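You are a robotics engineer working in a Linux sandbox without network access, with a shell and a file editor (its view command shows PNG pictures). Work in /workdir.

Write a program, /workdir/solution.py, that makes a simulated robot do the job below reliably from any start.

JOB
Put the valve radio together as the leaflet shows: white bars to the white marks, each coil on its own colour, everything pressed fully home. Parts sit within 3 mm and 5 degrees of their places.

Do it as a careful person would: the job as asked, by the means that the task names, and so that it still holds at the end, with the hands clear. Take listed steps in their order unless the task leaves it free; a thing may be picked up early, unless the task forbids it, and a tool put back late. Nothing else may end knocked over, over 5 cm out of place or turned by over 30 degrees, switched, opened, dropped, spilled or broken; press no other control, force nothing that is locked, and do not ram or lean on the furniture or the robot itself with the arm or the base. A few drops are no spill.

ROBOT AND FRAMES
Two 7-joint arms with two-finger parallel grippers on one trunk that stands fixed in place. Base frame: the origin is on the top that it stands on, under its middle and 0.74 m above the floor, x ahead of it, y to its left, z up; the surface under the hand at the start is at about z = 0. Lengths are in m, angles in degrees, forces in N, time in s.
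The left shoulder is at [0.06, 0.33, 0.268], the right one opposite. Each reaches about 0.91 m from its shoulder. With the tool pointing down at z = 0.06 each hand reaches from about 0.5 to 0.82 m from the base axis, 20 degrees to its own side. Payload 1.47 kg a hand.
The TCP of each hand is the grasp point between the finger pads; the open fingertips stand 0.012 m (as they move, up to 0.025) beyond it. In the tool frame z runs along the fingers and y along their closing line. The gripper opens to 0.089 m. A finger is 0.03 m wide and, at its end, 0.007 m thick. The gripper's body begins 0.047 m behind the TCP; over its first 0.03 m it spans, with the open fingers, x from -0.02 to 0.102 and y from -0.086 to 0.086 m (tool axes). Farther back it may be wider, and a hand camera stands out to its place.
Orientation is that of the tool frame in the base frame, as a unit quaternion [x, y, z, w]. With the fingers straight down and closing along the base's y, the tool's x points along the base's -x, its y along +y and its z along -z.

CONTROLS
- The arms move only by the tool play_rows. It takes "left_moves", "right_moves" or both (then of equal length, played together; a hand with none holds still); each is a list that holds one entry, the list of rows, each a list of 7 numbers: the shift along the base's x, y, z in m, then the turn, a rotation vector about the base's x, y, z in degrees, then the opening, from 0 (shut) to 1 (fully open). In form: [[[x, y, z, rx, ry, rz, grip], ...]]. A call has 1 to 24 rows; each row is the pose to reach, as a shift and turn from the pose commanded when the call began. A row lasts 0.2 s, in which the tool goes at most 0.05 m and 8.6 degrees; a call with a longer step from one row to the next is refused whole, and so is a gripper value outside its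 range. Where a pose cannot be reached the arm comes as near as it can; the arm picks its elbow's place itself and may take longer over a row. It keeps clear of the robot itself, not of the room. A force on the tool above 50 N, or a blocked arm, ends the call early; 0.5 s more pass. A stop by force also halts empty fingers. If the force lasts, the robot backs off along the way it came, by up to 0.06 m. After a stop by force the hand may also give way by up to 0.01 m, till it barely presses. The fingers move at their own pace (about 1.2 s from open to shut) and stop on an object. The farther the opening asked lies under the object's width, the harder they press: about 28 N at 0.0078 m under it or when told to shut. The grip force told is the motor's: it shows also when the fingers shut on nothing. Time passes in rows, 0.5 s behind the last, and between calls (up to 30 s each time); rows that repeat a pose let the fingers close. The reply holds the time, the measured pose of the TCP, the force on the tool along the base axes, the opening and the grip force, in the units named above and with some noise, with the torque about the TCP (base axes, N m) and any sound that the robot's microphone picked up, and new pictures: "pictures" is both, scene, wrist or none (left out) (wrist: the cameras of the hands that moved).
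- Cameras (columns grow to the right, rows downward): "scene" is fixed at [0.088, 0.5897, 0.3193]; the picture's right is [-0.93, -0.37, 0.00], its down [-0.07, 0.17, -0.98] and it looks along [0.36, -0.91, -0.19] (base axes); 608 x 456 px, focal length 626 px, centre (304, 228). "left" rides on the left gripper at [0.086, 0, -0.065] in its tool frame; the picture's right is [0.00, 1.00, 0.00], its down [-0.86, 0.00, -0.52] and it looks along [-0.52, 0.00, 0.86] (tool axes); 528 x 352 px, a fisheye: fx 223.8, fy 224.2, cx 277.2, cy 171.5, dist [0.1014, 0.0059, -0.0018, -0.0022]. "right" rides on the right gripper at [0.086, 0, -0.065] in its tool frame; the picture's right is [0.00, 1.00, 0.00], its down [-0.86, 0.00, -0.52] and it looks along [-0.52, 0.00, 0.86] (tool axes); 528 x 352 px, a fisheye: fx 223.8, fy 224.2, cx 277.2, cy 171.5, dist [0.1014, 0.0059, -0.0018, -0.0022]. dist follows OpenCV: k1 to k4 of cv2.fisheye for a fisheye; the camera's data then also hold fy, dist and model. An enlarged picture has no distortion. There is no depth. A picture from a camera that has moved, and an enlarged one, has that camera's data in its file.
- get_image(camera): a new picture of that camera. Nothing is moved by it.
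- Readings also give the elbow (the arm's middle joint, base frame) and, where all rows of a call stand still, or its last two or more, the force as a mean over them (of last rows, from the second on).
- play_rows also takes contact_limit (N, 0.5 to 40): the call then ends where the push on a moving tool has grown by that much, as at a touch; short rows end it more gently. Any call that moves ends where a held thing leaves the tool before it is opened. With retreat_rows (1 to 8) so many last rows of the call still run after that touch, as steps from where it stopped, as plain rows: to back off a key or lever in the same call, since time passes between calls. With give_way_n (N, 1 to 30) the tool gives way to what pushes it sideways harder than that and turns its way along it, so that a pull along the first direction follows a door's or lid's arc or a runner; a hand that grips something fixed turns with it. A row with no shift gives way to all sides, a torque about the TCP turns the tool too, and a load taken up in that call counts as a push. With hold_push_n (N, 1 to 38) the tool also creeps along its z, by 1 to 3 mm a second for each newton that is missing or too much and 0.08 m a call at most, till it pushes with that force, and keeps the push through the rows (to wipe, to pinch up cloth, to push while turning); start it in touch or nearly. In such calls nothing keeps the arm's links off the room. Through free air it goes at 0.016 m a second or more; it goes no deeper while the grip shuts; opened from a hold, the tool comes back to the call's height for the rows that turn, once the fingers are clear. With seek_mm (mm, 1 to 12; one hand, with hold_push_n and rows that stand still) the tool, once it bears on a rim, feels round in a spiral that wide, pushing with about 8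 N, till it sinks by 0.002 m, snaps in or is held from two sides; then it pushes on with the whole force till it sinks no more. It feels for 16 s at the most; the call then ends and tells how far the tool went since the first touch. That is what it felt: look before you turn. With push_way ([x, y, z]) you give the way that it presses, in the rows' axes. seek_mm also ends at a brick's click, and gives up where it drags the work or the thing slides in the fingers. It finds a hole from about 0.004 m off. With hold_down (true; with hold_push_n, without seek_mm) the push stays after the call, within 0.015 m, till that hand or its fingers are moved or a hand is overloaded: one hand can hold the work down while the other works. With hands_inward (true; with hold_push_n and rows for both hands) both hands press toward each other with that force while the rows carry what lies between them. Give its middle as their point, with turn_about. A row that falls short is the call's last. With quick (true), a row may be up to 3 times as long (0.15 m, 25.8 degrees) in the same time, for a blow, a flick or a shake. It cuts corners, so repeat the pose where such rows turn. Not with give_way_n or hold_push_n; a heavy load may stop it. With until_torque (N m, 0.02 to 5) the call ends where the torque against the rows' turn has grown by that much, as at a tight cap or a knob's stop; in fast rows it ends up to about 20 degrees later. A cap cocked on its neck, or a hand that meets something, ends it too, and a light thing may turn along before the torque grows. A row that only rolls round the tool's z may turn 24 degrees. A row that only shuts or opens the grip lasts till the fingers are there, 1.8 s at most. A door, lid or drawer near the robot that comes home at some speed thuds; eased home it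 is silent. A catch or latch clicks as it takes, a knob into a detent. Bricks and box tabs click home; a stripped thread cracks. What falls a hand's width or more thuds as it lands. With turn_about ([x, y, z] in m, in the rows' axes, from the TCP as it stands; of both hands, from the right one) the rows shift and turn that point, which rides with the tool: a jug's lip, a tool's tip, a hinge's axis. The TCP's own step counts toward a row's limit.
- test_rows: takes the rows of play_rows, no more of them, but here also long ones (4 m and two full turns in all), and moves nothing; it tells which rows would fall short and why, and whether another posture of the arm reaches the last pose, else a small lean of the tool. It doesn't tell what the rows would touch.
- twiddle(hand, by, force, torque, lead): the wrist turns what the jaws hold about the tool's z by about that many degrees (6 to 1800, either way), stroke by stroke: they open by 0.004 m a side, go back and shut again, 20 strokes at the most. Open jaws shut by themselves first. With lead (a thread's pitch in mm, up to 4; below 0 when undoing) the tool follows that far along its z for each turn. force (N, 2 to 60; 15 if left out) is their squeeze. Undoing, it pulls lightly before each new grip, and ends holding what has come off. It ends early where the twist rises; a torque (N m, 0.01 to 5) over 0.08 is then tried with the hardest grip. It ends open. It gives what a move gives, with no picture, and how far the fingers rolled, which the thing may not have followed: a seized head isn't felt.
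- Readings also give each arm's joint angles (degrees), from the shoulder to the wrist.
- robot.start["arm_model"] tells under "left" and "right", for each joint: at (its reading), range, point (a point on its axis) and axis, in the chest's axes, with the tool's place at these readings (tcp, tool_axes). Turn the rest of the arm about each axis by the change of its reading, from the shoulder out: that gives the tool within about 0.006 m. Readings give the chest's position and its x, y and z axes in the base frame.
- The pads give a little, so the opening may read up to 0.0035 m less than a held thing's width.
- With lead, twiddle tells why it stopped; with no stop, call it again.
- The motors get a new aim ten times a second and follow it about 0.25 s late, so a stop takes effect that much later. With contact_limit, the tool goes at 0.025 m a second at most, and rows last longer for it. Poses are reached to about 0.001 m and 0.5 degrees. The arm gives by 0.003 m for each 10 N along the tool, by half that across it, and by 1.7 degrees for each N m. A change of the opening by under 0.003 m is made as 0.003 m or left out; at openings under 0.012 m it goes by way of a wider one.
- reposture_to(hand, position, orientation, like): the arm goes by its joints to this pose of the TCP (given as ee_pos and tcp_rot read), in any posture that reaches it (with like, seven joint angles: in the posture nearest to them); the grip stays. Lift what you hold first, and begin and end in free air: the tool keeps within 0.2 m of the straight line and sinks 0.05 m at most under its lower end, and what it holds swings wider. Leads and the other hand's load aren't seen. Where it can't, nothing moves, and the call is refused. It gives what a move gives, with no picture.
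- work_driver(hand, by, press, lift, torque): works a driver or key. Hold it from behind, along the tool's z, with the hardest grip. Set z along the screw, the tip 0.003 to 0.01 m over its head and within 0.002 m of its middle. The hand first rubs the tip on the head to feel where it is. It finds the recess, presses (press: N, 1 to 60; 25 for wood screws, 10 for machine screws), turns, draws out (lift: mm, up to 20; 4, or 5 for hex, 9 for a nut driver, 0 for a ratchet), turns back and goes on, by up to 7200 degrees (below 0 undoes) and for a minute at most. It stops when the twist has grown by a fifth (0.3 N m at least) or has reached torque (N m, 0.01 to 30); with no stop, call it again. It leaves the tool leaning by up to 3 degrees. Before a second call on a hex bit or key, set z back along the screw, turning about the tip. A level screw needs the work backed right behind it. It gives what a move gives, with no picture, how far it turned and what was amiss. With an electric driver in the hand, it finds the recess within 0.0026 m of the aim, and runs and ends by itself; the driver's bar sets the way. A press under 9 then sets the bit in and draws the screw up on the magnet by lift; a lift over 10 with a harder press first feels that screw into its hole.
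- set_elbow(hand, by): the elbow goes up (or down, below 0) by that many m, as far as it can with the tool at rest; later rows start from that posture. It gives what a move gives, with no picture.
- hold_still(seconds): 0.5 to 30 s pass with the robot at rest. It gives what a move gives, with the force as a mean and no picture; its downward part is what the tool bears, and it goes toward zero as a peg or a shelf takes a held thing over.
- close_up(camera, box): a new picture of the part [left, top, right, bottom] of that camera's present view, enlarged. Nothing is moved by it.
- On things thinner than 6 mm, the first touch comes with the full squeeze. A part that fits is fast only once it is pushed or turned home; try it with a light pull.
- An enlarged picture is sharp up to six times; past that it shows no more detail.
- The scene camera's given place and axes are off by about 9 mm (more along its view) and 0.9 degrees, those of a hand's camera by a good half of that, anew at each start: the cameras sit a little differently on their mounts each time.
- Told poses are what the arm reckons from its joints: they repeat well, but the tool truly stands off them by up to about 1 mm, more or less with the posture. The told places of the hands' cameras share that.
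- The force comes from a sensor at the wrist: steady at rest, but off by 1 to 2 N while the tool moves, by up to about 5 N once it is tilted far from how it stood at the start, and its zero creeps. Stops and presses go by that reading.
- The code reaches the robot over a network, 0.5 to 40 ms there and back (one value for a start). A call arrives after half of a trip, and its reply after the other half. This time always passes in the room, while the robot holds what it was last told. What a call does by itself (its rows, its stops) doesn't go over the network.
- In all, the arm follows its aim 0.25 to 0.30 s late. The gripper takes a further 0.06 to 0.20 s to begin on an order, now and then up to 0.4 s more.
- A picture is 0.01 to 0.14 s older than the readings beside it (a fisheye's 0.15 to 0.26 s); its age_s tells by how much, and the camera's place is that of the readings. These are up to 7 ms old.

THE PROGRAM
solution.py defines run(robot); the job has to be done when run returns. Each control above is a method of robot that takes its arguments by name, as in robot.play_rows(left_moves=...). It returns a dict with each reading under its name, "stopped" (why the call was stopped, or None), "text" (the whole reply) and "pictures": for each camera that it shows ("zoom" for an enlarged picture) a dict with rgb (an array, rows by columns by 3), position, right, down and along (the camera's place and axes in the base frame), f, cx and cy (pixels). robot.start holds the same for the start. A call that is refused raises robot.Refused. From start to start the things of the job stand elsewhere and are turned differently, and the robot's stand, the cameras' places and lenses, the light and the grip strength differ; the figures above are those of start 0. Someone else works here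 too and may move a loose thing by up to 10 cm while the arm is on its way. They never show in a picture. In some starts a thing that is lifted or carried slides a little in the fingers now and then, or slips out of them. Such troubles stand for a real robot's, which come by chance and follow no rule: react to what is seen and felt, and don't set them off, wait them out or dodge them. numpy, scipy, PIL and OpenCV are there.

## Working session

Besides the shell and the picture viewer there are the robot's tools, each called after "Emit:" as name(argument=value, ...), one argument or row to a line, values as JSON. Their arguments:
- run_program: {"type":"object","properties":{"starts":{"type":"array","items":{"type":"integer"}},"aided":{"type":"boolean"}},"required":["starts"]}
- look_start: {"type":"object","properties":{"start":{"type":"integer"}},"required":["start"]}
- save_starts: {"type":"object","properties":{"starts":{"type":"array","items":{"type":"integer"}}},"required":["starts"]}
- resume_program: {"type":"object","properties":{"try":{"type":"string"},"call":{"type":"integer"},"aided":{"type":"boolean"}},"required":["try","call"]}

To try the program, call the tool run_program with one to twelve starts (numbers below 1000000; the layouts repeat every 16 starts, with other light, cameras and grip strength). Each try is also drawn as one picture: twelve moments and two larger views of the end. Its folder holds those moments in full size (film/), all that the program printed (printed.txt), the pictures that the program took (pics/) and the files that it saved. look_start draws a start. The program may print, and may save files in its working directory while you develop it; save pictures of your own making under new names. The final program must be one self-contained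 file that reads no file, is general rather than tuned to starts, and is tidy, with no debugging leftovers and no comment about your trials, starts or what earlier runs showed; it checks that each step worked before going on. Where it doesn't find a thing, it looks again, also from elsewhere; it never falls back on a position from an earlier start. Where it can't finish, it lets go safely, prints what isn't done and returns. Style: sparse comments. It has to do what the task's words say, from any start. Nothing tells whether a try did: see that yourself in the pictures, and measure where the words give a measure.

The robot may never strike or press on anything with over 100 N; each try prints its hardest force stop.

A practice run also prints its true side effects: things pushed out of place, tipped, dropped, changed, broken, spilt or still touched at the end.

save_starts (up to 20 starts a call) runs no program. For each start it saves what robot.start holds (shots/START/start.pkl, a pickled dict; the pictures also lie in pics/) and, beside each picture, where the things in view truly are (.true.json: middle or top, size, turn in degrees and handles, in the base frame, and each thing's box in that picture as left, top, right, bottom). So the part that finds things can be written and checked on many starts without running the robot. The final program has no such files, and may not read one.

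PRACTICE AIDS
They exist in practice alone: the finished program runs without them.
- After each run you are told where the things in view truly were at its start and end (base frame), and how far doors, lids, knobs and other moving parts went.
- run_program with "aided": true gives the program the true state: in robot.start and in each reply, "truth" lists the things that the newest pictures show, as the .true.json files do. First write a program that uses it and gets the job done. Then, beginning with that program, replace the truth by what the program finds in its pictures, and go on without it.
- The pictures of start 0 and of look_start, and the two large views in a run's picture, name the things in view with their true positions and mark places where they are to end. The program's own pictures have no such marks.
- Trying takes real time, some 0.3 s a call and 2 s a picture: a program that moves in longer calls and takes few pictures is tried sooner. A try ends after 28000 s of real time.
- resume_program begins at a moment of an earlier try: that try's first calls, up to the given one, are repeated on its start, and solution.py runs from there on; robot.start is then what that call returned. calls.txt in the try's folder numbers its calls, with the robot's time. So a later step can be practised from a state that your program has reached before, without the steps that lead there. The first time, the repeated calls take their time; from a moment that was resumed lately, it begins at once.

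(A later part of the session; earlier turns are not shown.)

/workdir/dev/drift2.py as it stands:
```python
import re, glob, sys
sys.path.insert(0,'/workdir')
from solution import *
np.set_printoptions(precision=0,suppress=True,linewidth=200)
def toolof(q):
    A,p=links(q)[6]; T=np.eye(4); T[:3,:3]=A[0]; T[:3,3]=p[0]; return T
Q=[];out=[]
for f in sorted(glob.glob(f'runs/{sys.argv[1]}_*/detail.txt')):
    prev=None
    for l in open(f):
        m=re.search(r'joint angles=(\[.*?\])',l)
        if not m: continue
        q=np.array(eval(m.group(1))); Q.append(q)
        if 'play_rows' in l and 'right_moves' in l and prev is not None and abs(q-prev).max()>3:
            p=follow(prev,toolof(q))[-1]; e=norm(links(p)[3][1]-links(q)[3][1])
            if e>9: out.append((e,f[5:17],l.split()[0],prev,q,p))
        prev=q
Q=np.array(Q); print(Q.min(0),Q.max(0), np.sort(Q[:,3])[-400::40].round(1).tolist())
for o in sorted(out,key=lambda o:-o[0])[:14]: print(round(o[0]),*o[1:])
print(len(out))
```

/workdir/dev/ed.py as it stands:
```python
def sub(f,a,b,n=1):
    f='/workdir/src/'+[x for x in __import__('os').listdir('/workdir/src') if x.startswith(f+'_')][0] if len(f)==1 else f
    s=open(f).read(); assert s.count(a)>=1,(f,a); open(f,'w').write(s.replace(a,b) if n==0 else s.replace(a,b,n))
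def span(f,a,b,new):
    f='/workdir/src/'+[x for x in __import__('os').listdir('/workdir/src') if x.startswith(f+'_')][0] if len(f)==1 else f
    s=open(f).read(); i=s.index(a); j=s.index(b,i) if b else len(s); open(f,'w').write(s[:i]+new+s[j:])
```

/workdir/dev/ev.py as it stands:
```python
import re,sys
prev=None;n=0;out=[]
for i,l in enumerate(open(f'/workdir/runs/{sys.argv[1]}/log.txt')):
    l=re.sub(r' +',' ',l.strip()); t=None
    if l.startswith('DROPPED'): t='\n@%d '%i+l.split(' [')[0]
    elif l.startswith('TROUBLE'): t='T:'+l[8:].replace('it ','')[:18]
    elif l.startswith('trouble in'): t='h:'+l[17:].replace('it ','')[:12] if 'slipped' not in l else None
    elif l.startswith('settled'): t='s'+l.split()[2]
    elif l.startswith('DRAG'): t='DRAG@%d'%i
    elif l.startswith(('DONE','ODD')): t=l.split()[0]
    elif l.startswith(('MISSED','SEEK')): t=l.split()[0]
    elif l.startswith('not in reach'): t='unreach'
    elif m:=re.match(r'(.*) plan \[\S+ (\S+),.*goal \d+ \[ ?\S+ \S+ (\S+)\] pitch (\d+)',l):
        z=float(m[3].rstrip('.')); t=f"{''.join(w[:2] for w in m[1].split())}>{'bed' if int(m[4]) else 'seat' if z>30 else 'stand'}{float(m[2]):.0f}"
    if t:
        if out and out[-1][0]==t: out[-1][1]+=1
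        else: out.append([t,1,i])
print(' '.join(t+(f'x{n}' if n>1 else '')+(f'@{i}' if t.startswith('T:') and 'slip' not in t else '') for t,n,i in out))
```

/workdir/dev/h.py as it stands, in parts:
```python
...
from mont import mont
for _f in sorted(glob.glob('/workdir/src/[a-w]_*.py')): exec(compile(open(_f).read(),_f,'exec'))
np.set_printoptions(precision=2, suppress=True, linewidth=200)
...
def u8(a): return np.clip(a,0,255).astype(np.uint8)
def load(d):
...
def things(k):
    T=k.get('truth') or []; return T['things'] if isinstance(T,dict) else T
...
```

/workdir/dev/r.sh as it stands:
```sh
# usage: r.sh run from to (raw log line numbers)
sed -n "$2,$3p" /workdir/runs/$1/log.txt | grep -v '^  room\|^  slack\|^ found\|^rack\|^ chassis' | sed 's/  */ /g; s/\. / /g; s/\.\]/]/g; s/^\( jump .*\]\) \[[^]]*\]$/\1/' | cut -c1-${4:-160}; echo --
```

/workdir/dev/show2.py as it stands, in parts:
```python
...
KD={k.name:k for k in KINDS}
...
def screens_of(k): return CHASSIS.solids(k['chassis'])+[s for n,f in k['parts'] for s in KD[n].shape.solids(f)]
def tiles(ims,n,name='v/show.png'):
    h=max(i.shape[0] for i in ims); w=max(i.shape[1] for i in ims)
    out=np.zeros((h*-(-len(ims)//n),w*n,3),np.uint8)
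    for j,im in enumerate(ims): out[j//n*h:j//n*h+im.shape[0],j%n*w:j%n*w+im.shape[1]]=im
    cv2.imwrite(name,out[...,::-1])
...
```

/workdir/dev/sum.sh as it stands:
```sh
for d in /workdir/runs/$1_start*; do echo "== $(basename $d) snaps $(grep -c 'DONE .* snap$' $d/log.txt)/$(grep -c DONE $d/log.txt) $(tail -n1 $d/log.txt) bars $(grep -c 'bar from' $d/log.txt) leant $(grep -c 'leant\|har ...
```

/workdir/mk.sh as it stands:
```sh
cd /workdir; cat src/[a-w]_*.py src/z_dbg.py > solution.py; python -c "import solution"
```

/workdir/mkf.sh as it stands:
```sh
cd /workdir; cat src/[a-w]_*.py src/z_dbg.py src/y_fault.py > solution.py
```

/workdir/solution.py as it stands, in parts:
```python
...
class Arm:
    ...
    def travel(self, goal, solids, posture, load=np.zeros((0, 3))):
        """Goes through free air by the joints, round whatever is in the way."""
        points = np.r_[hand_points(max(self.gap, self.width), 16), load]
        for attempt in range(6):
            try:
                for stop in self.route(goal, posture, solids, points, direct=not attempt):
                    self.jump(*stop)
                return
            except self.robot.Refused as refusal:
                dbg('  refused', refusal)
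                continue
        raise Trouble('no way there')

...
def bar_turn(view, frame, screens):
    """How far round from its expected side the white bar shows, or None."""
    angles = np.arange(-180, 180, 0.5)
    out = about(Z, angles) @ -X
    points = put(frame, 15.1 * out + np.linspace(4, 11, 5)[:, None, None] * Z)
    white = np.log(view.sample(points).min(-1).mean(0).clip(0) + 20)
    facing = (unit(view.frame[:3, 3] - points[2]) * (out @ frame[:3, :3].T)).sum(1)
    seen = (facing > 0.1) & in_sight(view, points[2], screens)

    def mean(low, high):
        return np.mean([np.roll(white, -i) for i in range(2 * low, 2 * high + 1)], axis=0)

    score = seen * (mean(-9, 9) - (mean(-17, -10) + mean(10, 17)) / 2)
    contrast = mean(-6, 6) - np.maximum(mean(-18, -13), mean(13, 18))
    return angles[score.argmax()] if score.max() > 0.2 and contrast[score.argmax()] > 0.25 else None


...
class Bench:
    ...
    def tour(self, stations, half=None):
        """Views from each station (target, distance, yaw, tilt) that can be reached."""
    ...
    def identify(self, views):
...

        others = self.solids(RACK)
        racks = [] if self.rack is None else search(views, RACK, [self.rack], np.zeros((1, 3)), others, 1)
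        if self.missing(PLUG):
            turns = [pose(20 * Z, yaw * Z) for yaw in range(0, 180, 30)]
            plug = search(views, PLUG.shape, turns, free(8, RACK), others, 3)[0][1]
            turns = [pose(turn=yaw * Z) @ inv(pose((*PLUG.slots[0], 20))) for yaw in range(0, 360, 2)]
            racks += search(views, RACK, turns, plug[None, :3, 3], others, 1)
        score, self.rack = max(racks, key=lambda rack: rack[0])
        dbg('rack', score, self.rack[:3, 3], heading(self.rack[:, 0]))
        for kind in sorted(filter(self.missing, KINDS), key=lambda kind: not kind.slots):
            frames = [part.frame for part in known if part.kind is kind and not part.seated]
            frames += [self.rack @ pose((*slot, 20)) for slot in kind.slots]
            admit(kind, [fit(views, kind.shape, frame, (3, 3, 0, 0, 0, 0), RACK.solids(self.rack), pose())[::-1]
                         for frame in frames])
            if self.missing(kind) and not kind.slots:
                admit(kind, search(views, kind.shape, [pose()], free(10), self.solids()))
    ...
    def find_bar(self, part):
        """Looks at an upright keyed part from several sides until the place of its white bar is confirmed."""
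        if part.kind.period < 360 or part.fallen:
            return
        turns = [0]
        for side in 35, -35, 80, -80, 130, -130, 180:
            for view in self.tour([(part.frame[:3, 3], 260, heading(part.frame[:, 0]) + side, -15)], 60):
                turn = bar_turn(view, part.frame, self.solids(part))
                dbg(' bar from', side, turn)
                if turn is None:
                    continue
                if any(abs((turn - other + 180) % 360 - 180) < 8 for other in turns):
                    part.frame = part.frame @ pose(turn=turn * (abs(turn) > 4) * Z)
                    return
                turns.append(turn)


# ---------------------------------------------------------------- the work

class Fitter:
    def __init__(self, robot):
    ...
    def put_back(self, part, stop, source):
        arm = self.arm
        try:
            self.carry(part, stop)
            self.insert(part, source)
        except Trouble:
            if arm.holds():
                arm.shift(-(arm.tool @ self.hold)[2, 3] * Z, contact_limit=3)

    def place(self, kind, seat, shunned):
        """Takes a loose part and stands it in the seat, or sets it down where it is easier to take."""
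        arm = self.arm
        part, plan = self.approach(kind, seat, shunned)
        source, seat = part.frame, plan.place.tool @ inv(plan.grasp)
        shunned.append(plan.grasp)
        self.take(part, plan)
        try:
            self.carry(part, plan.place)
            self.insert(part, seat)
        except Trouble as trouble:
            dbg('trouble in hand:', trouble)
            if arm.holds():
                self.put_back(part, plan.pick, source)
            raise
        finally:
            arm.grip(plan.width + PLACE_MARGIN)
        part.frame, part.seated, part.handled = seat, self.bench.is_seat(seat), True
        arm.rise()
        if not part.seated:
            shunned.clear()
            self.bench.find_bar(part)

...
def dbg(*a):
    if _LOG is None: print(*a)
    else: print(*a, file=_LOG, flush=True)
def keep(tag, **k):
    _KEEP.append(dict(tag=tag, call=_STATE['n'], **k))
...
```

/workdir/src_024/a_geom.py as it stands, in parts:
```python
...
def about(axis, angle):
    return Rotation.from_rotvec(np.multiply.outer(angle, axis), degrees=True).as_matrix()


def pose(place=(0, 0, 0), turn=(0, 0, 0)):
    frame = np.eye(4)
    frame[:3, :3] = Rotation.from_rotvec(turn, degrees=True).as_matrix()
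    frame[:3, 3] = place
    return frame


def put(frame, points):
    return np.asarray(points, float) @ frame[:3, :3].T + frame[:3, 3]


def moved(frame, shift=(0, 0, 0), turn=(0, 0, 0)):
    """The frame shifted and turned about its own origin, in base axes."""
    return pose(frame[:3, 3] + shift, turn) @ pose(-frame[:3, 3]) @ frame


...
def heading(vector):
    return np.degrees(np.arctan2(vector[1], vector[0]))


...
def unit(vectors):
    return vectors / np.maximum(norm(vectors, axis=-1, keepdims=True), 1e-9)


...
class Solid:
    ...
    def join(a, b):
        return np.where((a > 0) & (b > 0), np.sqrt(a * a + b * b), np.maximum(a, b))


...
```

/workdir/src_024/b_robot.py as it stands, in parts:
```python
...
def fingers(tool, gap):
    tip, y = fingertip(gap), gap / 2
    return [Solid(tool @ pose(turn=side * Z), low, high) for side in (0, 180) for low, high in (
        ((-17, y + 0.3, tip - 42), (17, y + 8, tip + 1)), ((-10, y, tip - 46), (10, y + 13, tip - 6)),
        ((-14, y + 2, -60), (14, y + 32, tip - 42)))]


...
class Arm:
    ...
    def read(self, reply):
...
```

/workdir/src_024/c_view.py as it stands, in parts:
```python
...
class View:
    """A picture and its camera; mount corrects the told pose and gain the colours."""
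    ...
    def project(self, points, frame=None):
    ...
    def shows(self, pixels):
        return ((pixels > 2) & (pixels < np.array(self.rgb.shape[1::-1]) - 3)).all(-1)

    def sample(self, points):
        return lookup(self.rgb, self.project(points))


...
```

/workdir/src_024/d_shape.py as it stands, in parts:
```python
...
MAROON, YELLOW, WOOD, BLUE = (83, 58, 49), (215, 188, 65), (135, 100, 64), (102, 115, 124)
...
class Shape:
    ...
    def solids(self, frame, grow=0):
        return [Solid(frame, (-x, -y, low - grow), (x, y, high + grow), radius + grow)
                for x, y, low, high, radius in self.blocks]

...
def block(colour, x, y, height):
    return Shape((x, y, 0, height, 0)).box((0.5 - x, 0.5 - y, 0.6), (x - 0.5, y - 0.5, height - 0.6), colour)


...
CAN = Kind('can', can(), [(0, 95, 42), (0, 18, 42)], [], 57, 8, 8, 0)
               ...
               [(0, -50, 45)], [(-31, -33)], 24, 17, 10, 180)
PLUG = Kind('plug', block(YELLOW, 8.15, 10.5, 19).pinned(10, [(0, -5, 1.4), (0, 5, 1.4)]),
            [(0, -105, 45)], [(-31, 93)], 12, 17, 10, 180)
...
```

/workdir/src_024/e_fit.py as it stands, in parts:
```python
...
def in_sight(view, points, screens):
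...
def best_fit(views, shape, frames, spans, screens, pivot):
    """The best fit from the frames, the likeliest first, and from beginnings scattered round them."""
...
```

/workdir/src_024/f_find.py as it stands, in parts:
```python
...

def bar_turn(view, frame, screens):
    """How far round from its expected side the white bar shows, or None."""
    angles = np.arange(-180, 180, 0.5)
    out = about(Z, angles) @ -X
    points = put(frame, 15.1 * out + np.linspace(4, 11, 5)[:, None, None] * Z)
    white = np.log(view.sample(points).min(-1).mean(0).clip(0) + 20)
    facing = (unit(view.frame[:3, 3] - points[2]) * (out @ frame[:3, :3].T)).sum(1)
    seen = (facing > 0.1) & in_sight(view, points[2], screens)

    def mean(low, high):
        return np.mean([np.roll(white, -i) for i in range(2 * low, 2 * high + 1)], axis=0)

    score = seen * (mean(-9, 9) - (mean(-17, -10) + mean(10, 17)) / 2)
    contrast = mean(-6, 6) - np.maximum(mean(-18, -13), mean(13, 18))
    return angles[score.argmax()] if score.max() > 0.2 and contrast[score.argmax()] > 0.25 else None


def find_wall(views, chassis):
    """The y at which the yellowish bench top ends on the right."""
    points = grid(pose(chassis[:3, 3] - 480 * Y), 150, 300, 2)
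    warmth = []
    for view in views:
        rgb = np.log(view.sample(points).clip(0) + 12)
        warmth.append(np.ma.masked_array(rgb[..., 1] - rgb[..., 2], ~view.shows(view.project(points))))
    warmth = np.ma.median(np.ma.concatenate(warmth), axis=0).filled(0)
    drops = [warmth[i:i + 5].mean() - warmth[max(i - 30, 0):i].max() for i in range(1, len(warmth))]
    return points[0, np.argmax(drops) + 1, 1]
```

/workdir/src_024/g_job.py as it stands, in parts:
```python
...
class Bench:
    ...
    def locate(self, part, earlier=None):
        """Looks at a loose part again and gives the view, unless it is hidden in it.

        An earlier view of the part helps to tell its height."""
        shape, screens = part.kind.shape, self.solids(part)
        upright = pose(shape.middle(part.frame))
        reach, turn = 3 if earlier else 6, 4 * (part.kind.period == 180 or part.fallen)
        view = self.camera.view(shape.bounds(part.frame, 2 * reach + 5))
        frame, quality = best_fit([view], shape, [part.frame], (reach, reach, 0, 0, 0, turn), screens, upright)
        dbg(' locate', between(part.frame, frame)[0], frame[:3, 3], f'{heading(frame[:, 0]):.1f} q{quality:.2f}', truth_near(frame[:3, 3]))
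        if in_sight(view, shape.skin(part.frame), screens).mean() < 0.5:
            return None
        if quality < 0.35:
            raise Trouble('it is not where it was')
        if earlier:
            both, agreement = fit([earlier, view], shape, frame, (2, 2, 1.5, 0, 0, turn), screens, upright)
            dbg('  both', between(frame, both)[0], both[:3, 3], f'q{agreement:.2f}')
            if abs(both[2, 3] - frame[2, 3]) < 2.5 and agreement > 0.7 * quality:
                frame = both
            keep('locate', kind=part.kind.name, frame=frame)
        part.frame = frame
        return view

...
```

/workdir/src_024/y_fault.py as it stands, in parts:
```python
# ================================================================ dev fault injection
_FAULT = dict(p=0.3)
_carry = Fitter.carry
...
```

```bash
cd /workdir && python - <<'E'
exec(open('dev/ed.py').read())
sub('d',"(0.5 - x, 0.5 - y, 0.6), (x - 0.5, y - 0.5, height - 0.6)","(0.5 - x, 0.5 - y, 0.4), (x - 0.5, y - 0.5, height - 0.4)")
sub('d',"block(YELLOW, 8.15,","block(YELLOW, 8.25,")
sub('g',"""        frame, quality = best_fit(
            views, kind.shape, [moved(part.frame, -sag * Z) for sag in (0, 5, 10, 16)],
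            (3, 1.5, 5, 3, 6, 4 * bool(kind.period)), bench""","""        turns = {0: (3, 6, 0), 180: (1, 6, 1), 360: (3, 6, 4)}[kind.period]
        frame, quality = best_fit(
            views, kind.shape, [moved(part.frame, -sag * Z) for sag in (0, 5, 10, 16)],
            (3, 1.5, 5, *turns), bench""")
sub('y',"_FAULT = dict(p=0.3)","_FAULT = dict(p=0.25, drag=True)")
E
python dev/t15.py "[('plug',0,0,0,0,B),('crystal',0,0,0,0,B)]"; sh mkf.sh; python -c "import solution"
```

```text
24
('plug', 0, 0, 0, 0, (3, 1.5, 5, 1, 6, 1))
   13 [ 0.07  0.31  0.34  0.24  0.72 -0.18 -0.04] [0.22 0.29 0.32 0.29 0.02 0.54 0.46]
   4 [ 0.22 -0.43  0.1  -0.73  0.57 -0.16 -1.25] [0.36 0.55 0.32 0.44 0.02 0.3  0.46]
('crystal', 0, 0, 0, 0, (3, 1.5, 5, 1, 6, 1))
   7 [ 0.18 -0.19  0.15 -0.15  0.75  0.15  0.08] [0.34 0.3  0.41 0.26 0.03 1.22 0.29]
```

Emit:
run_program(
  starts=[1027,1028,1031,1033],
  aided=true,
)

```text
start 1027: the program ran to its end; ended at 996 s after 750 calls; force stops 2, the hardest at 50 N; side effects: none; picture: runs/025_start1027/film.png
truly, at the start (base frame, m): radio chassis middle [0.273, -0.215, 0.028], turned -90.0 degrees; small valve middle [0.145, -0.429, 0.055], turned 118.0 degrees; small valve middle [0.203, -0.54, 0.055], turned 118.0 degrees; small valve middle [0.23, -0.594, 0.055], turned 118.0 degrees; big valve middle [0.173, -0.484, 0.068], turned 118.0 degrees; red coil middle [0.118, -0.512, 0.042], turned 118.0 degrees; green coil middle [0.175, -0.622, 0.042], turned 118.0 degrees; screening can middle [0.313, -0.461, 0.037], turned 88.0 degrees; screening can middle [0.411, -0.577, 0.037], turned 79.0 degrees; brown crystal middle [0.148, -0.569, 0.03], turned 118.0 degrees; yellow voltage plug middle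 [0.09, -0.457, 0.025], turned 118.0 degrees; small cream knob middle [0.409, -0.276, 0.01], turned 105.0 degrees; big black knob middle [0.387, -0.449, 0.01], turned 60.0 degrees; small cream knob middle [0.408, -0.374, 0.01], turned 66.0 degrees; green contact board middle [0.36, 0.05, 0.021], turned -90.0 degrees; board rest middle [0.36, 0.05, 0.007], turned -90.0 degrees
truly, at the end (base frame, m): radio chassis middle [0.273, -0.215, 0.028], turned -90.0 degrees; small valve middle [0.328, -0.244, 0.08], turned 90.0 degrees; small valve middle [0.328, -0.178, 0.08], turned 90.0 degrees; small valve middle [0.328, -0.112, 0.08], turned 90.0 degrees; big valve middle [0.328, -0.314, 0.093], turned 90.0 degrees; screening can middle [0.273, -0.12, 0.079], turned 88.0 degrees; screening can middle [0.273, -0.197, 0.079], turned 79.0 degrees; brown crystal middle [0.273, -0.265, 0.055], turned -90.0 degrees; yellow voltage plug middle [0.273, -0.32, 0.05], turned 90.0 degrees; small cream knob middle [0.216, -0.313, 0.055], turned 105.0 degrees; big black knob middle [0.216, -0.227, 0.055], turned 127.0 degrees; small cream knob middle [0.216, -0.123, 0.055], turned 96.0 degrees; teal cell middle [0.22, 0.092, 0.038], turned 160.0 degrees; teal cell middle [0.22, 0.05, 0.038], turned 90.0 degrees; teal cell middle [0.266, 0.092, 0.038], turned -60.0 degrees; teal cell middle [0.266, 0.05, 0.038], turned 80.0 degrees

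start 1028: the program ran to its end; ended at 2199 s after 1128 calls; force stops 1, the hardest at 50 N; side effects: none; picture: runs/025_start1028/film.png
truly, at the start (base frame, m): radio chassis middle [0.323, -0.165, 0.028], turned -90.0 degrees; small valve middle [0.29, -0.417, 0.055], turned 65.0 degrees; small valve middle [0.236, -0.531, 0.055], turned 65.0 degrees; small valve middle [0.211, -0.585, 0.055], turned 65.0 degrees; big valve middle [0.264, -0.473, 0.068], turned 65.0 degrees; red coil middle [0.207, -0.447, 0.042], turned 65.0 degrees; green coil middle [0.155, -0.559, 0.042], turned 65.0 degrees; screening can middle [0.453, -0.473, 0.037], turned 91.0 degrees; screening can middle [0.445, -0.584, 0.037], turned 121.0 degrees; brown crystal middle [0.18, -0.505, 0.03], turned 65.0 degrees; yellow voltage plug middle [0.234, -0.391, 0.025], turned 65.0 degrees; small cream knob middle [0.457, -0.268, 0.01], turned 78.0 degrees; big black knob middle [0.384, -0.45, 0.01], turned 66.0 degrees; small cream knob middle [0.44, -0.344, 0.01], turned 121.0 degrees; teal cell middle [0.316, 0.058, 0.038], turned 10.0 degrees; leaflet middle [0.601, -0.332, 0.133], turned -93.0 degrees
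truly, at the end (base frame, m): radio chassis middle [0.323, -0.165, 0.028], turned -90.0 degrees; small valve middle [0.377, -0.194, 0.08], turned 90.0 degrees; small valve middle [0.378, -0.062, 0.08], turned 90.0 degrees; small valve middle [0.378, -0.128, 0.08], turned 90.0 degrees; big valve middle [0.376, -0.264, 0.093], turned 90.0 degrees; red coil middle [0.121, -0.39, 0.015], turned 159.0 degrees; green coil middle [0.155, -0.559, 0.042], turned 65.0 degrees; screening can middle [0.453, -0.473, 0.037], turned 91.0 degrees; screening can middle [0.445, -0.584, 0.037], turned 121.0 degrees; brown crystal middle [0.18, -0.505, 0.03], turned 67.0 degrees; yellow voltage plug middle [0.234, -0.39, 0.025], turned 65.0 degrees; small cream knob middle [0.456, -0.28, 0.01], turned 85.0 degrees; big black knob middle [0.384, -0.45, 0.01], turned 66.0 degrees; small cream knob middle [0.44, -0.344, 0.01], turned 121.0 degrees; teal cell middle [0.27, 0.142, 0.038], turned 160.0 degrees; teal cell middle [0.27, 0.1, 0.038], turned 90.0 degrees
DEV ABORT

start 1031: the program ran to its end; ended at 1366 s after 899 calls; force stops 1, the hardest at 50 N; side effects: none; picture: runs/025_start1031/film.png
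truly, at the start (base frame, m): radio chassis middle [0.323, -0.065, 0.028], turned -90.0 degrees; small valve middle [0.305, -0.294, 0.055], turned 71.0 degrees; small valve middle [0.264, -0.413, 0.055], turned 71.0 degrees; small valve middle [0.245, -0.47, 0.055], turned 71.0 degrees; big valve middle [0.285, -0.352, 0.068], turned 71.0 degrees; red coil middle [0.226, -0.332, 0.042], turned 71.0 degrees; green coil middle [0.186, -0.45, 0.042], turned 71.0 degrees; screening can middle [0.441, -0.384, 0.037], turned 69.0 degrees; screening can middle [0.425, -0.483, 0.037], turned 81.0 degrees; brown crystal middle [0.205, -0.393, 0.03], turned 71.0 degrees; yellow voltage plug middle [0.246, -0.274, 0.025], turned 71.0 degrees; small cream knob middle [0.451, -0.11, 0.01], turned 110.0 degrees; big black knob middle [0.407, -0.309, 0.01], turned 121.0 degrees; small cream knob middle [0.464, -0.294, 0.01], turned 85.0 degrees; valve block middle [0.245, -0.372, 0.01], turned -109.0 degrees; leaflet middle [0.602, -0.273, 0.133], turned -88.0 degrees
truly, at the end (base frame, m): radio chassis middle [0.323, -0.065, 0.028], turned -90.0 degrees; small valve middle [0.378, 0.038, 0.08], turned 90.0 degrees; small valve middle [0.378, -0.094, 0.08], turned 90.0 degrees; small valve middle [0.378, -0.028, 0.08], turned 90.0 degrees; big valve middle [0.378, -0.164, 0.093], turned 90.0 degrees; red coil middle [0.323, 0.03, 0.072], turned 90.0 degrees; screening can middle [0.323, -0.047, 0.079], turned -45.0 degrees; screening can middle [0.323, 0.03, 0.079], turned 32.0 degrees; brown crystal middle [0.323, -0.115, 0.055], turned -90.0 degrees; yellow voltage plug middle [0.323, -0.17, 0.05], turned -90.0 degrees; small cream knob middle [0.266, -0.163, 0.055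], turned 140.0 degrees; big black knob middle [0.266, -0.077, 0.055], turned 121.0 degrees; small cream knob middle [0.266, 0.027, 0.055], turned -176.0 degrees; teal cell middle [0.27, 0.242, 0.038], turned 160.0 degrees; teal cell middle [0.27, 0.2, 0.038], turned 90.0 degrees; teal cell middle [0.316, 0.242, 0.038], turned -60.0 degrees

start 1033: the program ran to its end; ended at 2312 s after 1167 calls; force stops 1, the hardest at 50 N; side effects: none; picture: runs/025_start1033/film.png
truly, at the start (base frame, m): radio chassis middle [0.323, -0.065, 0.028], turned -90.0 degrees; small valve middle [0.327, -0.306, 0.055], turned 90.0 degrees; small valve middle [0.326, -0.432, 0.055], turned 90.0 degrees; small valve middle [0.326, -0.492, 0.055], turned 90.0 degrees; big valve middle [0.326, -0.368, 0.068], turned 90.0 degrees; red coil middle [0.264, -0.368, 0.042], turned 90.0 degrees; green coil middle [0.264, -0.492, 0.042], turned 90.0 degrees; screening can middle [0.455, -0.377, 0.037], turned 64.0 degrees; screening can middle [0.406, -0.481, 0.037], turned 94.0 degrees; brown crystal middle [0.264, -0.432, 0.03], turned 90.0 degrees; yellow voltage plug middle [0.265, -0.306, 0.025], turned 90.0 degrees; small cream knob middle [0.474, -0.168, 0.01], turned 104.0 degrees; big black knob middle [0.44, -0.307, 0.01], turned 104.0 degrees; small cream knob middle [0.418, -0.249, 0.01], turned 96.0 degrees; valve block middle [0.295, -0.399, 0.01], turned -90.0 degrees; teal cell middle [0.316, 0.158, 0.038], turned 10.0 degrees
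truly, at the end (base frame, m): radio chassis middle [0.323, -0.065, 0.028], turned -90.0 degrees; small valve middle [0.378, -0.028, 0.08], turned 90.0 degrees; small valve middle [0.378, 0.038, 0.08], turned 90.0 degrees; small valve middle [0.378, -0.094, 0.08], turned 90.0 degrees; big valve middle [0.379, -0.164, 0.093], turned 90.0 degrees; red coil middle [0.323, 0.03, 0.072], turned 90.0 degrees; green coil middle [0.323, -0.047, 0.072], turned 90.0 degrees; screening can middle [0.377, -0.168, 0.144], turned 70.0 degrees; screening can middle [0.323, 0.03, 0.079], turned -172.0 degrees; brown crystal middle [0.271, -0.412, 0.026], turned 81.0 degrees; yellow voltage plug middle [0.265, -0.306, 0.025], turned 90.0 degrees; small cream knob middle [0.474, -0.168, 0.01], turned 104.0 degrees; big black knob middle [0.442, -0.307, 0.01], turned 104.0 degrees; small cream knob middle [0.418, -0.249, 0.01], turned 96.0 degrees; teal cell middle [0.27, 0.242, 0.038], turned 160.0 degrees; teal cell middle [0.27, 0.2, 0.038], turned 90.0 degrees
Not done: can at (0, 18) on the chassis: it is not in sight
DEV ABORT
```

```bash
cd /workdir; sh dev/sum.sh 025 | grep ==; for s in 1027 1028 1031 1033; do python dev/ev.py 025_start$s; echo; done; python dev/drift2.py 025; grep -h -A1 DRAG runs/025*/log.txt | grep -v '^--' | cut -c1-110 | paste - -
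```

```text
== 025_start1027 snaps 13/13 calls 750 real 854 cpu 75 MB 276 bars 3 leant 0 room 27.0
== 025_start1028 snaps 4/4 calls 1129 real 2103 cpu 752 MB 383 bars 25 leant 0 room 31.0
== 025_start1031 snaps 13/13 calls 899 real 1228 cpu 255 MB 323 bars 0 leant 0 room 26.0
== 025_start1033 snaps 7/7 calls 1168 real 2148 cpu 815 MB 408 bars 8 leant 0 room 31.0
smva>seat0x2 DONE smva>seat5 DONE smva>seat-45 DONE biva>seat10x2 DONE reco>seat-15 DONE grco>seat5 DONE ca>seat0 DONE ca>seat0 DONE cr>seat0 DONE pl>seat-35 DONE blkn>seat-10 DONE crkn>seat0 DONE crkn>seat20 DONE

smva>seat0 
@38 DROPPED 51 small valve T:slipped out of the s0.09 s0.05 s0.06 smva>seat0x2 DONE smva>seat-10 DONE T:is not in sight 21@155 s0.54 DRAG@181 T:test drag 258@183 s0.52 smva>stand-65 smva>seat0x2 MISSED SEEK MISSEDx2 SEEK MISSEDx2 h:does not go  T:does not go in 547@401 smva>seat0x2 DONE biva>seat0 
@477 DROPPED 653 big valve T:slipped out of the s0.09 s0.05 s0.50 s0.09 s0.06 s0.04 s0.06 DRAG@537 T:test drag 748@539 s0.42 s0.08x2 s0.06 s0.05 biva>bed95 biva>stand-45 T:is not where was 8@601 s0.49 s0.06x2 s0.05 s0.08 biva>stand-55 biva>seat-10 DONE T:is not in sight 99@705 s0.04 s0.07 s0.05x2 T:is not in sight 10@743 s0.09 s0.06 s0.03 s0.04 T:is not in sight 10@776 s0.06

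s0.58 smva>seat0 DONE smva>seat0 DONE smva>seat5 DONE biva>seat0 DONE reco>seat15 DONE grco>seat15 DONE ca>seat0 
@273 DROPPED 395 can T:slipped out of the s0.55 DRAG@296 T:test drag 433@298 s0.54 ca>seat-15 DONE ca>seat50 
@355 DROPPED 524 can T:slipped out of the s0.53 ca>bed-90 ca>seat-30 DONE cr>seat-15 DONE pl>seat-10 DONE blkn>seat0 DONE crkn>seat0 DONE crkn>seat-5 DONE

smva>seat0 
@38 DROPPED 51 small valve T:slipped out of the s0.56 DRAG@65 T:test drag 90@67 s0.55 smva>seat0x2 DONE smva>seat-10 
@151 DROPPED 208 small valve T:slipped out of the s0.53 smva>stand-55 smva>seat5x2 DONE smva>stand65 smva>seat0 DONE biva>seat0 DONE reco>seat5 DONE grco>seat-10 DONE ca>seat0 
@430 DROPPED 625 can T:slipped out of the s0.10 s0.07 s0.06 s0.05 ca>seat-10 DONE T:is not in sight 72@495 s0.08 s0.05 s0.06 s0.07 T:is not in sight 77@527 s0.10 s0.11x2 s0.08 T:is not in sight 83@560 s0.10 s0.06 T:is not in sight 86@584 s0.14 s0.04 T:is not in sight 90@607 s0.14 T:is not in sight 92@625 s0.09 s0.10 s0.07 s0.09 T:is not in sight 98@662 s0.15 s0.06 cr>seat-5 
@693 DROPPED 1035 crystal T:slipped out of the s0.09 s0.08 s0.06 s0.12 s0.73 DRAG@737 T:test drag 1112@739 s0.09 s0.07 s0.12 s0.11

[ -80.  -77.  -58.   62.  -43.   12. -157.] [ 90.  38.  60. 179.  65. 116. 159.] [166.6, 167.2, 168.0, 169.2, 170.6, 171.4, 172.2, 173.2, 173.8, 174.9]
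0
 DRAG [0.21 0.98 0.  ] 180 [ 1.43  0.23 -1.84] [0.3 0.1 0.1]	  dragged [10.43 39.03 -1.04] [ 0.2 -0.8  3.7]
 DRAG [0.22 0.97 0.  ] 180 [-0.22 -0.42 -1.8 ] [0.3 0.  1. ]	  dragged [ 8.68 38.78 -1.2 ] [-2.6  0.7  3.9]
 DRAG [-0.69 -0.73  0.  ] 180 [ 1.09  0.03 -0.03] [ 0.  -0.1  0.1]	  dragged [-25.91 -27.87  -0.13] [0.2 2.2 5.3]
 DRAG [-0.37  0.93  0.  ] 180 [ 0.49 -0.79 -1.09] [ 0.  -0.2  0.2]	  dragged [-13.21  36.31   0.21] [ 1.2 -2.5  5.5]
 DRAG [-0.4   0.92  0.  ] 180 [ 0.11 -0.7   0.11] [0.2 0.3 0.2]	  dragged [-15.99  36.    -0.09] [ 0.6 -0.8  3.8]
```

```bash
cd /workdir && for s in 1028 1031 1033; do grep -n 'DRAG\|DROPPED\|settled . 0\.[3-9]' runs/025_start$s/log.txt | tr -s ' ' | cut -c1-130; echo; done; sh dev/r.sh 025_start1028 38 62 | grep -v jump | cut -c1-130;  sh dev/r.sh 025_start1028 205 425 | grep 'bar from\|key\|in hand\|MISSED' | cut -c1-150 | sed 's/small valve//' | head -40
```

```text
39:DROPPED 51 small valve [ 352.2 -166.4 249.5]
178: settled 3 0.54 [ 474.91 -243.97 17.41] 89 115 TRUTH small valve [ 477. -250. 16.] yaw 28.0 tilt 88
182: DRAG [0.21 0.98 0. ] 180 [ 1.43 0.23 -1.84] [0.3 0.1 0.1]
204: settled 3 0.52 [ 468.41 -247.34 16.85] 88 119 TRUTH small valve [ 471. -253. 16.] yaw 30.0 tilt 88
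478:DROPPED 653 big valve [ 264. -472.7 262.2]
513: settled 3 0.50 [ 205.85 -475.44 40.62] 84 -178 TRUTH big valve [ 212. -475. 39.] yaw 91.0 tilt 84
538: DRAG [0.22 0.97 0. ] 180 [-0.22 -0.42 -1.8 ] [0.3 0. 1. ]
559: settled 2 0.42 [ 213.82 -444.73 38.9 ] 90 176 TRUTH big valve [ 220. -446. 38.] yaw 87.0 tilt 90
621: settled 3 0.49 [ 373.24 -363.83 21.58] 95 30 TRUTH big valve [ 368. -368. 22.] yaw -78.0 tilt 93

36: settled 3 0.58 [ 450.55 -109.98 9.31] 0 0 TRUTH small cream knob [ 451. -110. 10.] yaw 110.0 tilt 0
274:DROPPED 395 can [358. -91.5 255. ]
293: settled 3 0.55 [ 474.07 -193.91 21.75] 90 -108 TRUTH screening can [ 474. -194. 22.] yaw -18.0 tilt 90
297: DRAG [-0.69 -0.73 0. ] 180 [ 1.09 0.03 -0.03] [ 0. -0.1 0.1]
316: settled 3 0.54 [ 448.05 -220.85 21.96] 90 -108 TRUTH screening can [ 448. -221. 22.] yaw -18.0 tilt 90
356:DROPPED 524 can [ 442.4 -246.6 225.5]
375: settled 3 0.53 [ 369.42 -421.61 22.65] 89 -111 TRUTH screening can [ 369. -421. 23.] yaw -21.0 tilt 90

39:DROPPED 51 small valve [366.9 -35. 249.7]
62: settled 3 0.56 [ 469.05 -101.45 16. ] 88 97 TRUTH small valve [ 470. -108. 16.] yaw -174.0 tilt 88
66: DRAG [-0.37 0.93 0. ] 180 [ 0.49 -0.79 -1.09] [ 0. -0.2 0.2]
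91: settled 3 0.55 [464.48 -79.93 15.76] 88 96 TRUTH small valve [465. -86. 16.] yaw -176.0 tilt 88
152:DROPPED 208 small valve [ 351.7 -265.1 249.8]
174: settled 3 0.53 [ 393.88 -308.55 29.52] 88 9 TRUTH small valve [ 388. -309. 29.] yaw 99.0 tilt 88
431:DROPPED 625 can [358.2 -80. 254.8]
694:DROPPED 1035 crystal [ 265. -432.5 230.4]
734: settled 3 0.73 [ 283.09 -432.7 26.37] 90 0 TRUTH brown crystal [ 278. -432. 26.] yaw 90.0 tilt 90
738: DRAG [-0.4 0.92 0. ] 180 [ 0.11 -0.7 0.11] [0.2 0.3 0.2]

 HEARD 51 thud, thud
DROPPED 51 small valve [ 352.2 -166.4 249.5]
trouble in hand: it slipped out of the fingers
TROUBLE it slipped out of the fingers 53
 candidate small valve 0.12 [ 484.34 -270.15 40.51] 2 -180
--
 in hand [ 0.01 0.49 -0.03] [0.13 0.02 0.6 ] q0.57 at [ 291.04 -416.65 129.87] -165.6 TRUTH  [ 291 -417 164] yaw 139.0 tilt 0
 bar from 35 None
 bar from -35 None
 bar from 80 None
 bar from -80 None
 bar from 130 None
 bar from -130 None
 bar from 180 None
 bar from 35 None
 bar from -35 None
 bar from 80 None
 bar from -80 None
 bar from 130 None
 bar from -130 None
 bar from 180 None
 key 12.3 q0.26
 in hand [-0.73 -0.71 0.85] [ -0.1 -0.03 -14.06] q0.58 at [ 378.69 -193.98 128.98] 13.7 TRUTH  [ 379 -194 163] yaw -56.0 tilt 0
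 key 20.5 q0.27
 in hand [ 0.05 -0.03 0.19] [ -0 0.29 -20.61] q0.59 at [ 378.12 -193.2 129.49] 20.5 TRUTH  [ 378 -194 163] yaw -70.0 tilt 0
 key -2.2 q0.35
 in hand [-0.16 0.67 -0.15] [-0.44 -0.36 -1.03] q0.61 at [ 378.25 -193.07 130.24] 1.1 TRUTH  [ 378 -194 164] yaw -91.0 tilt 0
 MISSED 12.974848578505615
 key 21.1 q0.34
 in hand [-0.19 -0.43 -0.06] [ 0.32 -0.4 -18.72] q0.59 at [ 377.11 -193.74 130.4 ] 18.1 TRUTH  [ 377 -194 164] yaw -92.0 tilt 1
 key 1.3 q0.31
 in hand [-0.03 0.34 -0.15] [ 0.03 -0.02 -4.54] q0.57 at [ 376.86 -193.39 130.04] 4.1 TRUTH  [ 377 -194 164] yaw -111.0 tilt 0
 key -15.1 q0.38
 in hand [ 0.05 -0.06 -0.1 ] [ 0.05 0.11 14.14] q0.57 at [ 376.81 -193.31 129.94] -14.5 TRUTH  [ 377 -194 163] yaw -115.0 tilt 0
 key 10.4 q0.31
 in hand [-0.08 0.04 0.15] [ -0.08 -0.04 -10.79] q0.59 at [ 377.28 -193.39 129.49] 10.4 TRUTH  [ 378 -194 163] yaw -101.0 tilt 0
 MISSED 12.329794266097068
 key -21.1 q0.33
 in hand [-0.98 -1.86 -1.29] [ 1.57 -1.29 19.6 ] q0.57 at [ 375.51 -195.02 127.6 ] -18.8 TRUTH  [ 377 -194 161] yaw -111.0 tilt 3
 key 20.0 q0.39
 in hand [0.16 0.33 0.19] [ 0.32 0.4 -20.06] q0.59 at [ 376.69 -192.72 126.36] 20.9 TRUTH  [ 377 -193 160] yaw -91.0 tilt 0
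 key 21.2 q0.35
 in hand [-0.07 -0.33 0.07] [ 0.92 0.72 -20.76] q0.57 at [ 376.59 -193.23 126.88] 21.9 TRUTH  [ 377 -193 161] yaw -111.0 tilt 1
 key -28.7 q0.28
 in hand [ 0.25 -0.02 -0.03] [-0.83 -0.92 26.86] q0.56 at [ 376.48 -192.86 126.52] -25.8 TRUTH  [ 377 -193 160] yaw -132.0 tilt 0
 MISSED 13.058499519369036
```

```bash
cd /workdir && cat > /tmp/a.py <<'E'
exec(open('dev/show2.py').read().split("if __name")[0])
K=load('runs/025_start1028')
i=[i for i,k in enumerate(K) if k['tag']=='hand' and abs(k['frame'][1,3]+416.65)<.1][0]; h=K[i]
F=h['frame'].copy(); F[:3,3]=(290.3,-416.8,20); ims=[]
for k in K[i+1:i+8]:
    v=View(k['pic'],k['mount'],k['gain'],fingers(k['tool'],k['width'])); e=v.frame[:3,3]-F[:3,3]
    print(round(heading(e)),round(np.degrees(np.arctan2(norm(e[:2]),e[2]))),bar_turn(v,F,screens_of(h)),bar_turn(v,F,[]))
    ims.append(cv2.resize(u8(v.rgb),(330,330)))
tiles(ims,4)
E
python /tmp/a.py
```

```text
58 33 None None
-27 30 None None
85 28 None None
-58 31 None None
127 33 None None
-106 33 None None
-167 27 None None
```

View /workdir/v/show.png

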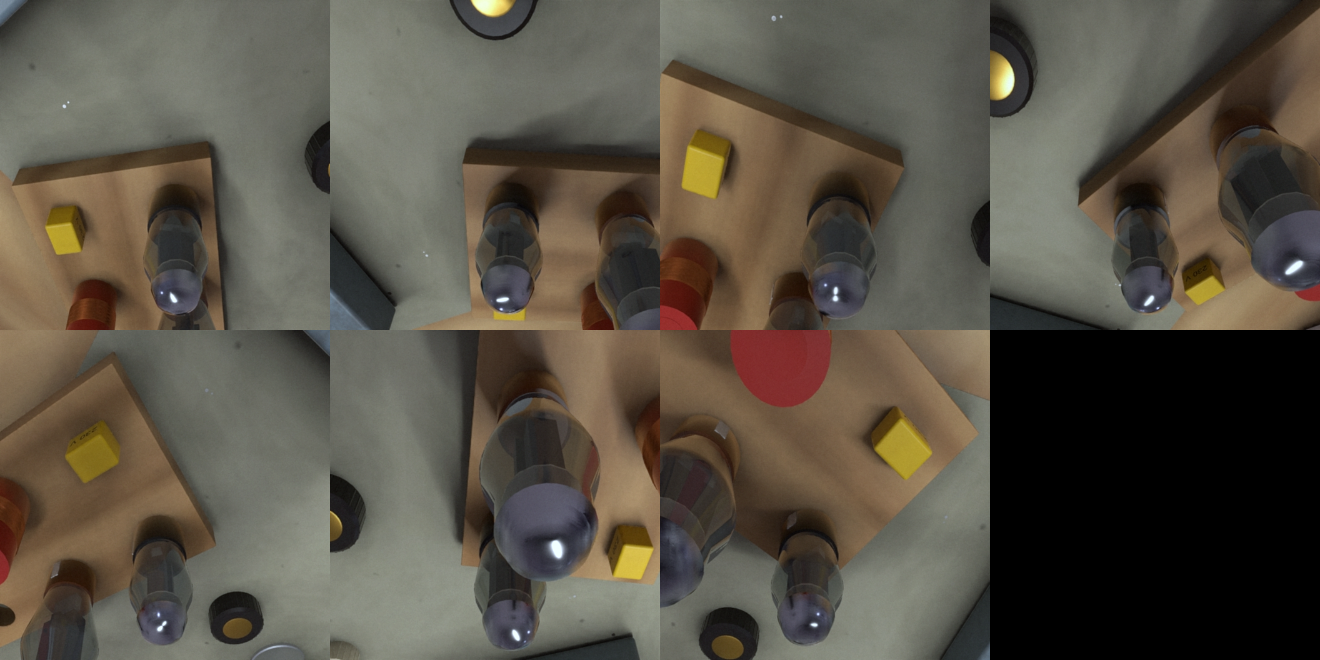

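```bash
cd /workdir && cat > /tmp/a.py <<'E'
exec(open('dev/show2.py').read().split("if __name")[0])
s=open('src/f_find.py').read(); s=s[s.index('def bar_turn'):s.index('def find_wall')]
exec(s[:s.index('    return angles[score')]+"    return f'{angles[score.argmax()]:.0f}:{score.max():.2f},{contrast[score.argmax()]:.2f}'\n")
K=load('runs/025_start1028')
i=[i for i,k in enumerate(K) if k['tag']=='hand' and abs(k['frame'][1,3]+416.65)<.1][0]; h=K[i]
F=h['frame'].copy()
print([ (k['frame'][:3,3]) for k in K[i:i+14] if k['tag']=='locate'])
for p in (290.3,-416.8,20),(291,-417,20):
  F[:3,3]=p
  print([bar_turn(View(k['pic'],k['mount'],k['gain'],fingers(k['tool'],k['width'])),F,screens_of(h)) for k in K[i+1:i+19] if k['tag']=='view'])
k=K[i+7]; v=View(k['pic'],k['mount'],k['gain'])
print(v.sample(put(F,15.1*(about(Z,np.arange(-175,-110,3))@-X)+np.linspace(4,15,5)[:,None,None]*Z)).min(-1).round())
E
python /tmp/a.py
```

```text
[array([ 292.49, -417.  ,   21.43])]
['86:0.07,-0.12', '30:0.04,-0.06', '9:0.07,0.06', '-134:0.15,-0.15', '162:0.09,0.01', '-46:0.09,-0.03', '-136:0.26,0.20', '8:0.02,-0.08', '-68:0.05,0.05', '87:0.06,-0.15', '-72:0.06,-0.14', '13:0.08,0.11', '-130:0.13,-0.14', '73:0.04,0.00', '-38:0.11,0.04', '-146:0.07,0.02', '-51:0.03,0.03']
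['90:0.08,-0.11', '30:0.04,-0.05', '17:0.08,0.01', '-138:0.15,-0.15', '166:0.12,0.05', '-47:0.07,-0.10', '-140:0.29,0.26', '9:0.03,-0.04', '-67:0.04,0.01', '90:0.06,-0.14', '60:0.05,-0.12', '18:0.06,0.01', '-134:0.14,-0.12', '158:0.05,0.01', '-38:0.09,-0.07', '-128:0.11,0.00', '12:0.03,-0.05']
[[39. 37. 36. 36. 36. 31. 28. 30. 30. 42. 41. 36. 40. 46. 44. 37. 25. 19. 18. 14. 16. 10.]
 [27. 29. 28. 27. 28. 26. 28. 34. 32. 43. 44. 42. 44. 44. 40. 31. 21. 16. 14. 13. 15. 14.]
 [26. 24. 23. 25. 22. 28. 26. 30. 42. 43. 46. 42. 45. 47. 39. 37. 23. 16. 14. 14. 12. 12.]
 [19. 19. 23. 22. 20. 24. 21. 23. 56. 45. 42. 46. 47. 49. 49. 41. 20. 10. 11. 11. 11. 10.]
 [18. 16. 16. 18. 12. 14. 16. 23. 46. 51. 47. 50. 60. 62. 62. 46.  8. 10.  8. 11. 12. 11.]]
```

```bash
cd /workdir && cat > dev/t16.py <<'E'
exec(open('dev/show2.py').read().split("if __name")[0])
if not os.path.exists('dev/bars.pkl'):
  R=[]; angles=np.arange(-180,180,.5); out=about(Z,angles)@-X
  for d in sorted(glob.glob('runs/02[345]_*')):
    for k in load(d):
        if k['tag']!='view' or k['side']!='right' or k['pic']['f']<500 or k['width']<40: continue
        P=[]
        for t in things(k):
            kind=KD.get(t['name'].replace('screening ',''))
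            if kind and t['tilt']<3:
                P.append((kind,pose(np.multiply(t['centre'],1000)-(kind.shape.height-13*(kind is not CAN))/2*Z,(t['yaw']-90)*Z)))
        v=None
        for kind,F in P:
            if kind.period!=360 or F[2,3]>25: continue
            v=v or View(k['pic'],k['mount'],k['gain'],fingers(k['tool'],k['width'])); F[2,3]=20
            if not v.shows(v.project(put(F,17*out))).all(): continue
            pts=put(F,15.1*out+np.arange(3,18)[:,None,None]*Z); scr=[s for kk,f in P if f is not F for s in kk.shape.solids(f)]
            facing=(unit(v.frame[:3,3]-pts[5])*(out@F[:3,:3].T)).sum(1)
            R.append((kind.name,v.sample(pts).min(-1).astype(np.float16),facing*in_sight(v,pts[5],scr)))
  pickle.dump(R,open('dev/bars.pkl','wb'))
R=pickle.load(open('dev/bars.pkl','rb')); print(len(R)); angles=np.arange(-180,180,.5)
from scipy.ndimage import uniform_filter1d
for lo,hi,c in (4,11,20),(4,11,8),(5,13,8),(6,15,8),(8,15,8):
    T=[]
    for n,S,f in R:
        w=np.log(S[lo-3:hi-2].astype(float).mean(0).clip(0)+c)
        mean=lambda a,b: np.roll(uniform_filter1d(w,2*(b-a)+1,mode='wrap'),-(a+b))
        sc=(f>.1)*(mean(-9,9)-(mean(-17,-10)+mean(10,17))/2); ct=mean(-6,6)-np.maximum(mean(-18,-13),mean(13,18)); i=sc.argmax()
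        T.append((abs(angles[i])<9,sc[i],ct[i],f[360],n=='small valve',n=='big valve'))
    T=np.array(T); s=''
    for a,b in (.2,.25),(.2,.15),(.15,.1):
        det=(T[:,1]>a)&(T[:,2]>b); ok=det&(T[:,0]>0)
        s+=f" | {a},{b}: FP {(det&(T[:,0]==0)).sum()} TP "+' '.join(f"{ok[m&(T[:,3]>.15)].mean():.2f}" for m in (T[:,4]>0,T[:,5]>0,T[:,4]+T[:,5]==0))
    print(lo,hi,c,s)
E
time python dev/t16.py
```

```text
443
4 11 20  | 0.2,0.25: FP 5 TP 0.62 0.69 0.97 | 0.2,0.15: FP 6 TP 0.71 0.76 0.97 | 0.15,0.1: FP 12 TP 0.78 0.84 0.97
4 11 8  | 0.2,0.25: FP 6 TP 0.68 0.75 0.97 | 0.2,0.15: FP 9 TP 0.75 0.82 0.97 | 0.15,0.1: FP 20 TP 0.80 0.85 0.97
5 13 8  | 0.2,0.25: FP 7 TP 0.70 0.82 0.97 | 0.2,0.15: FP 11 TP 0.75 0.85 0.97 | 0.15,0.1: FP 19 TP 0.82 0.89 0.97
6 15 8  | 0.2,0.25: FP 4 TP 0.74 0.85 1.00 | 0.2,0.15: FP 9 TP 0.80 0.87 1.00 | 0.15,0.1: FP 19 TP 0.88 0.87 1.00
8 15 8  | 0.2,0.25: FP 6 TP 0.78 0.82 1.00 | 0.2,0.15: FP 12 TP 0.85 0.87 1.00 | 0.15,0.1: FP 30 TP 0.89 0.89 1.00
real	0m24.436s
user	0m21.699s
sys	0m2.476s
```

```bash
cd /workdir && python - <<'E'
exec(open('dev/ed.py').read())
sub('f',"np.linspace(4, 11, 5)","np.linspace(7, 15, 5)")
sub('f',".mean(0).clip(0) + 20)",".mean(0).clip(0) + 8)")
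sub('f',"contrast[score.argmax()] > 0.25","contrast[score.argmax()] > 0.2")
sub('f',"- points[2]) * (out","- points[0]) * (out")
sub('f',"in_sight(view, points[2], screens)","in_sight(view, points[0], screens)")
span('g',"        turns = [0]\n","\n\n# ---------------------------------------------------------------- the work",'''        turns, sides = [0], [35, -35, 80, -80, 130, -130, 180, 0, 58, -58, 105, -105, 155, -155]
        for _ in range(len(sides)):
            bearing = heading(part.frame[:, 0]) + sides.pop(0)
            for view in self.tour([(part.frame[:3, 3], 260, bearing, -15)], 60):
                turn = bar_turn(view, part.frame, self.solids(part))
                dbg(' bar from', round(bearing), turn)
                if turn is None:
                    continue
                if any(abs((turn - other + 180) % 360 - 180) < 9 for other in turns):
                    part.frame = part.frame @ pose(turn=turn * (abs(turn) > 4) * Z)
                    return
                turns.append(turn)
                sides[:0] = turn + 25, turn - 25
''')
E
cat > mkfinal.py <<'E'
import glob,re,ast
out=[]
for f in sorted(glob.glob('/workdir/src/[a-w]_*.py')):
    out+=[l for l in open(f) if not re.match(r'\s*(dbg|keep)\(',l) and '# dbg' not in l]
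s=''.join(out).rstrip()+'\n'
for a,b in [('Refused as refusal:','Refused:'),('except Trouble as trouble:','except Trouble:'),('score, self.rack = max(racks, key=lambda rack: rack[0])','self.rack = max(racks, key=lambda rack: rack[0])[1]')]:
    assert s.count(a)==1,a; s=s.replace(a,b)
assert 'dbg' not in s and 'keep(' not in s and 'truth' not in s and '.info' not in s
open('/workdir/solution.py','w').write(s)
tree=ast.parse(s)
for fn in ast.walk(tree):
    if isinstance(fn,(ast.FunctionDef,ast.Module)):
        names=[n for n in ast.walk(fn) if isinstance(n,ast.Name)]
        st={n.id for n in names if isinstance(n.ctx,ast.Store)}|({a.arg for a in fn.args.args} if hasattr(fn,'args') else set())
        un=st-{n.id for n in names if isinstance(n.ctx,ast.Load)}-{'_','self'}
        if un: print('unused in',getattr(fn,'name','module'),un)
for n in re.findall(r'(?:def|class) (\w+)',s):
    if len(re.findall(rf'\b{n}\b',s))<2: print('unused def',n)
print(len(s.splitlines()),'lines; long:',[i+1 for i,l in enumerate(s.splitlines()) if len(l)>120])
E
python mkfinal.py; sh mk.sh; rm runs/022*/S.pkl; cp -r src src_026
```

```text
unused in module {'seats', 'depth', 'stroke', 'seated', 'handled'}
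unused in fit {'found'}
unused in park_left {'y'}
1657 lines; long: [547]
```

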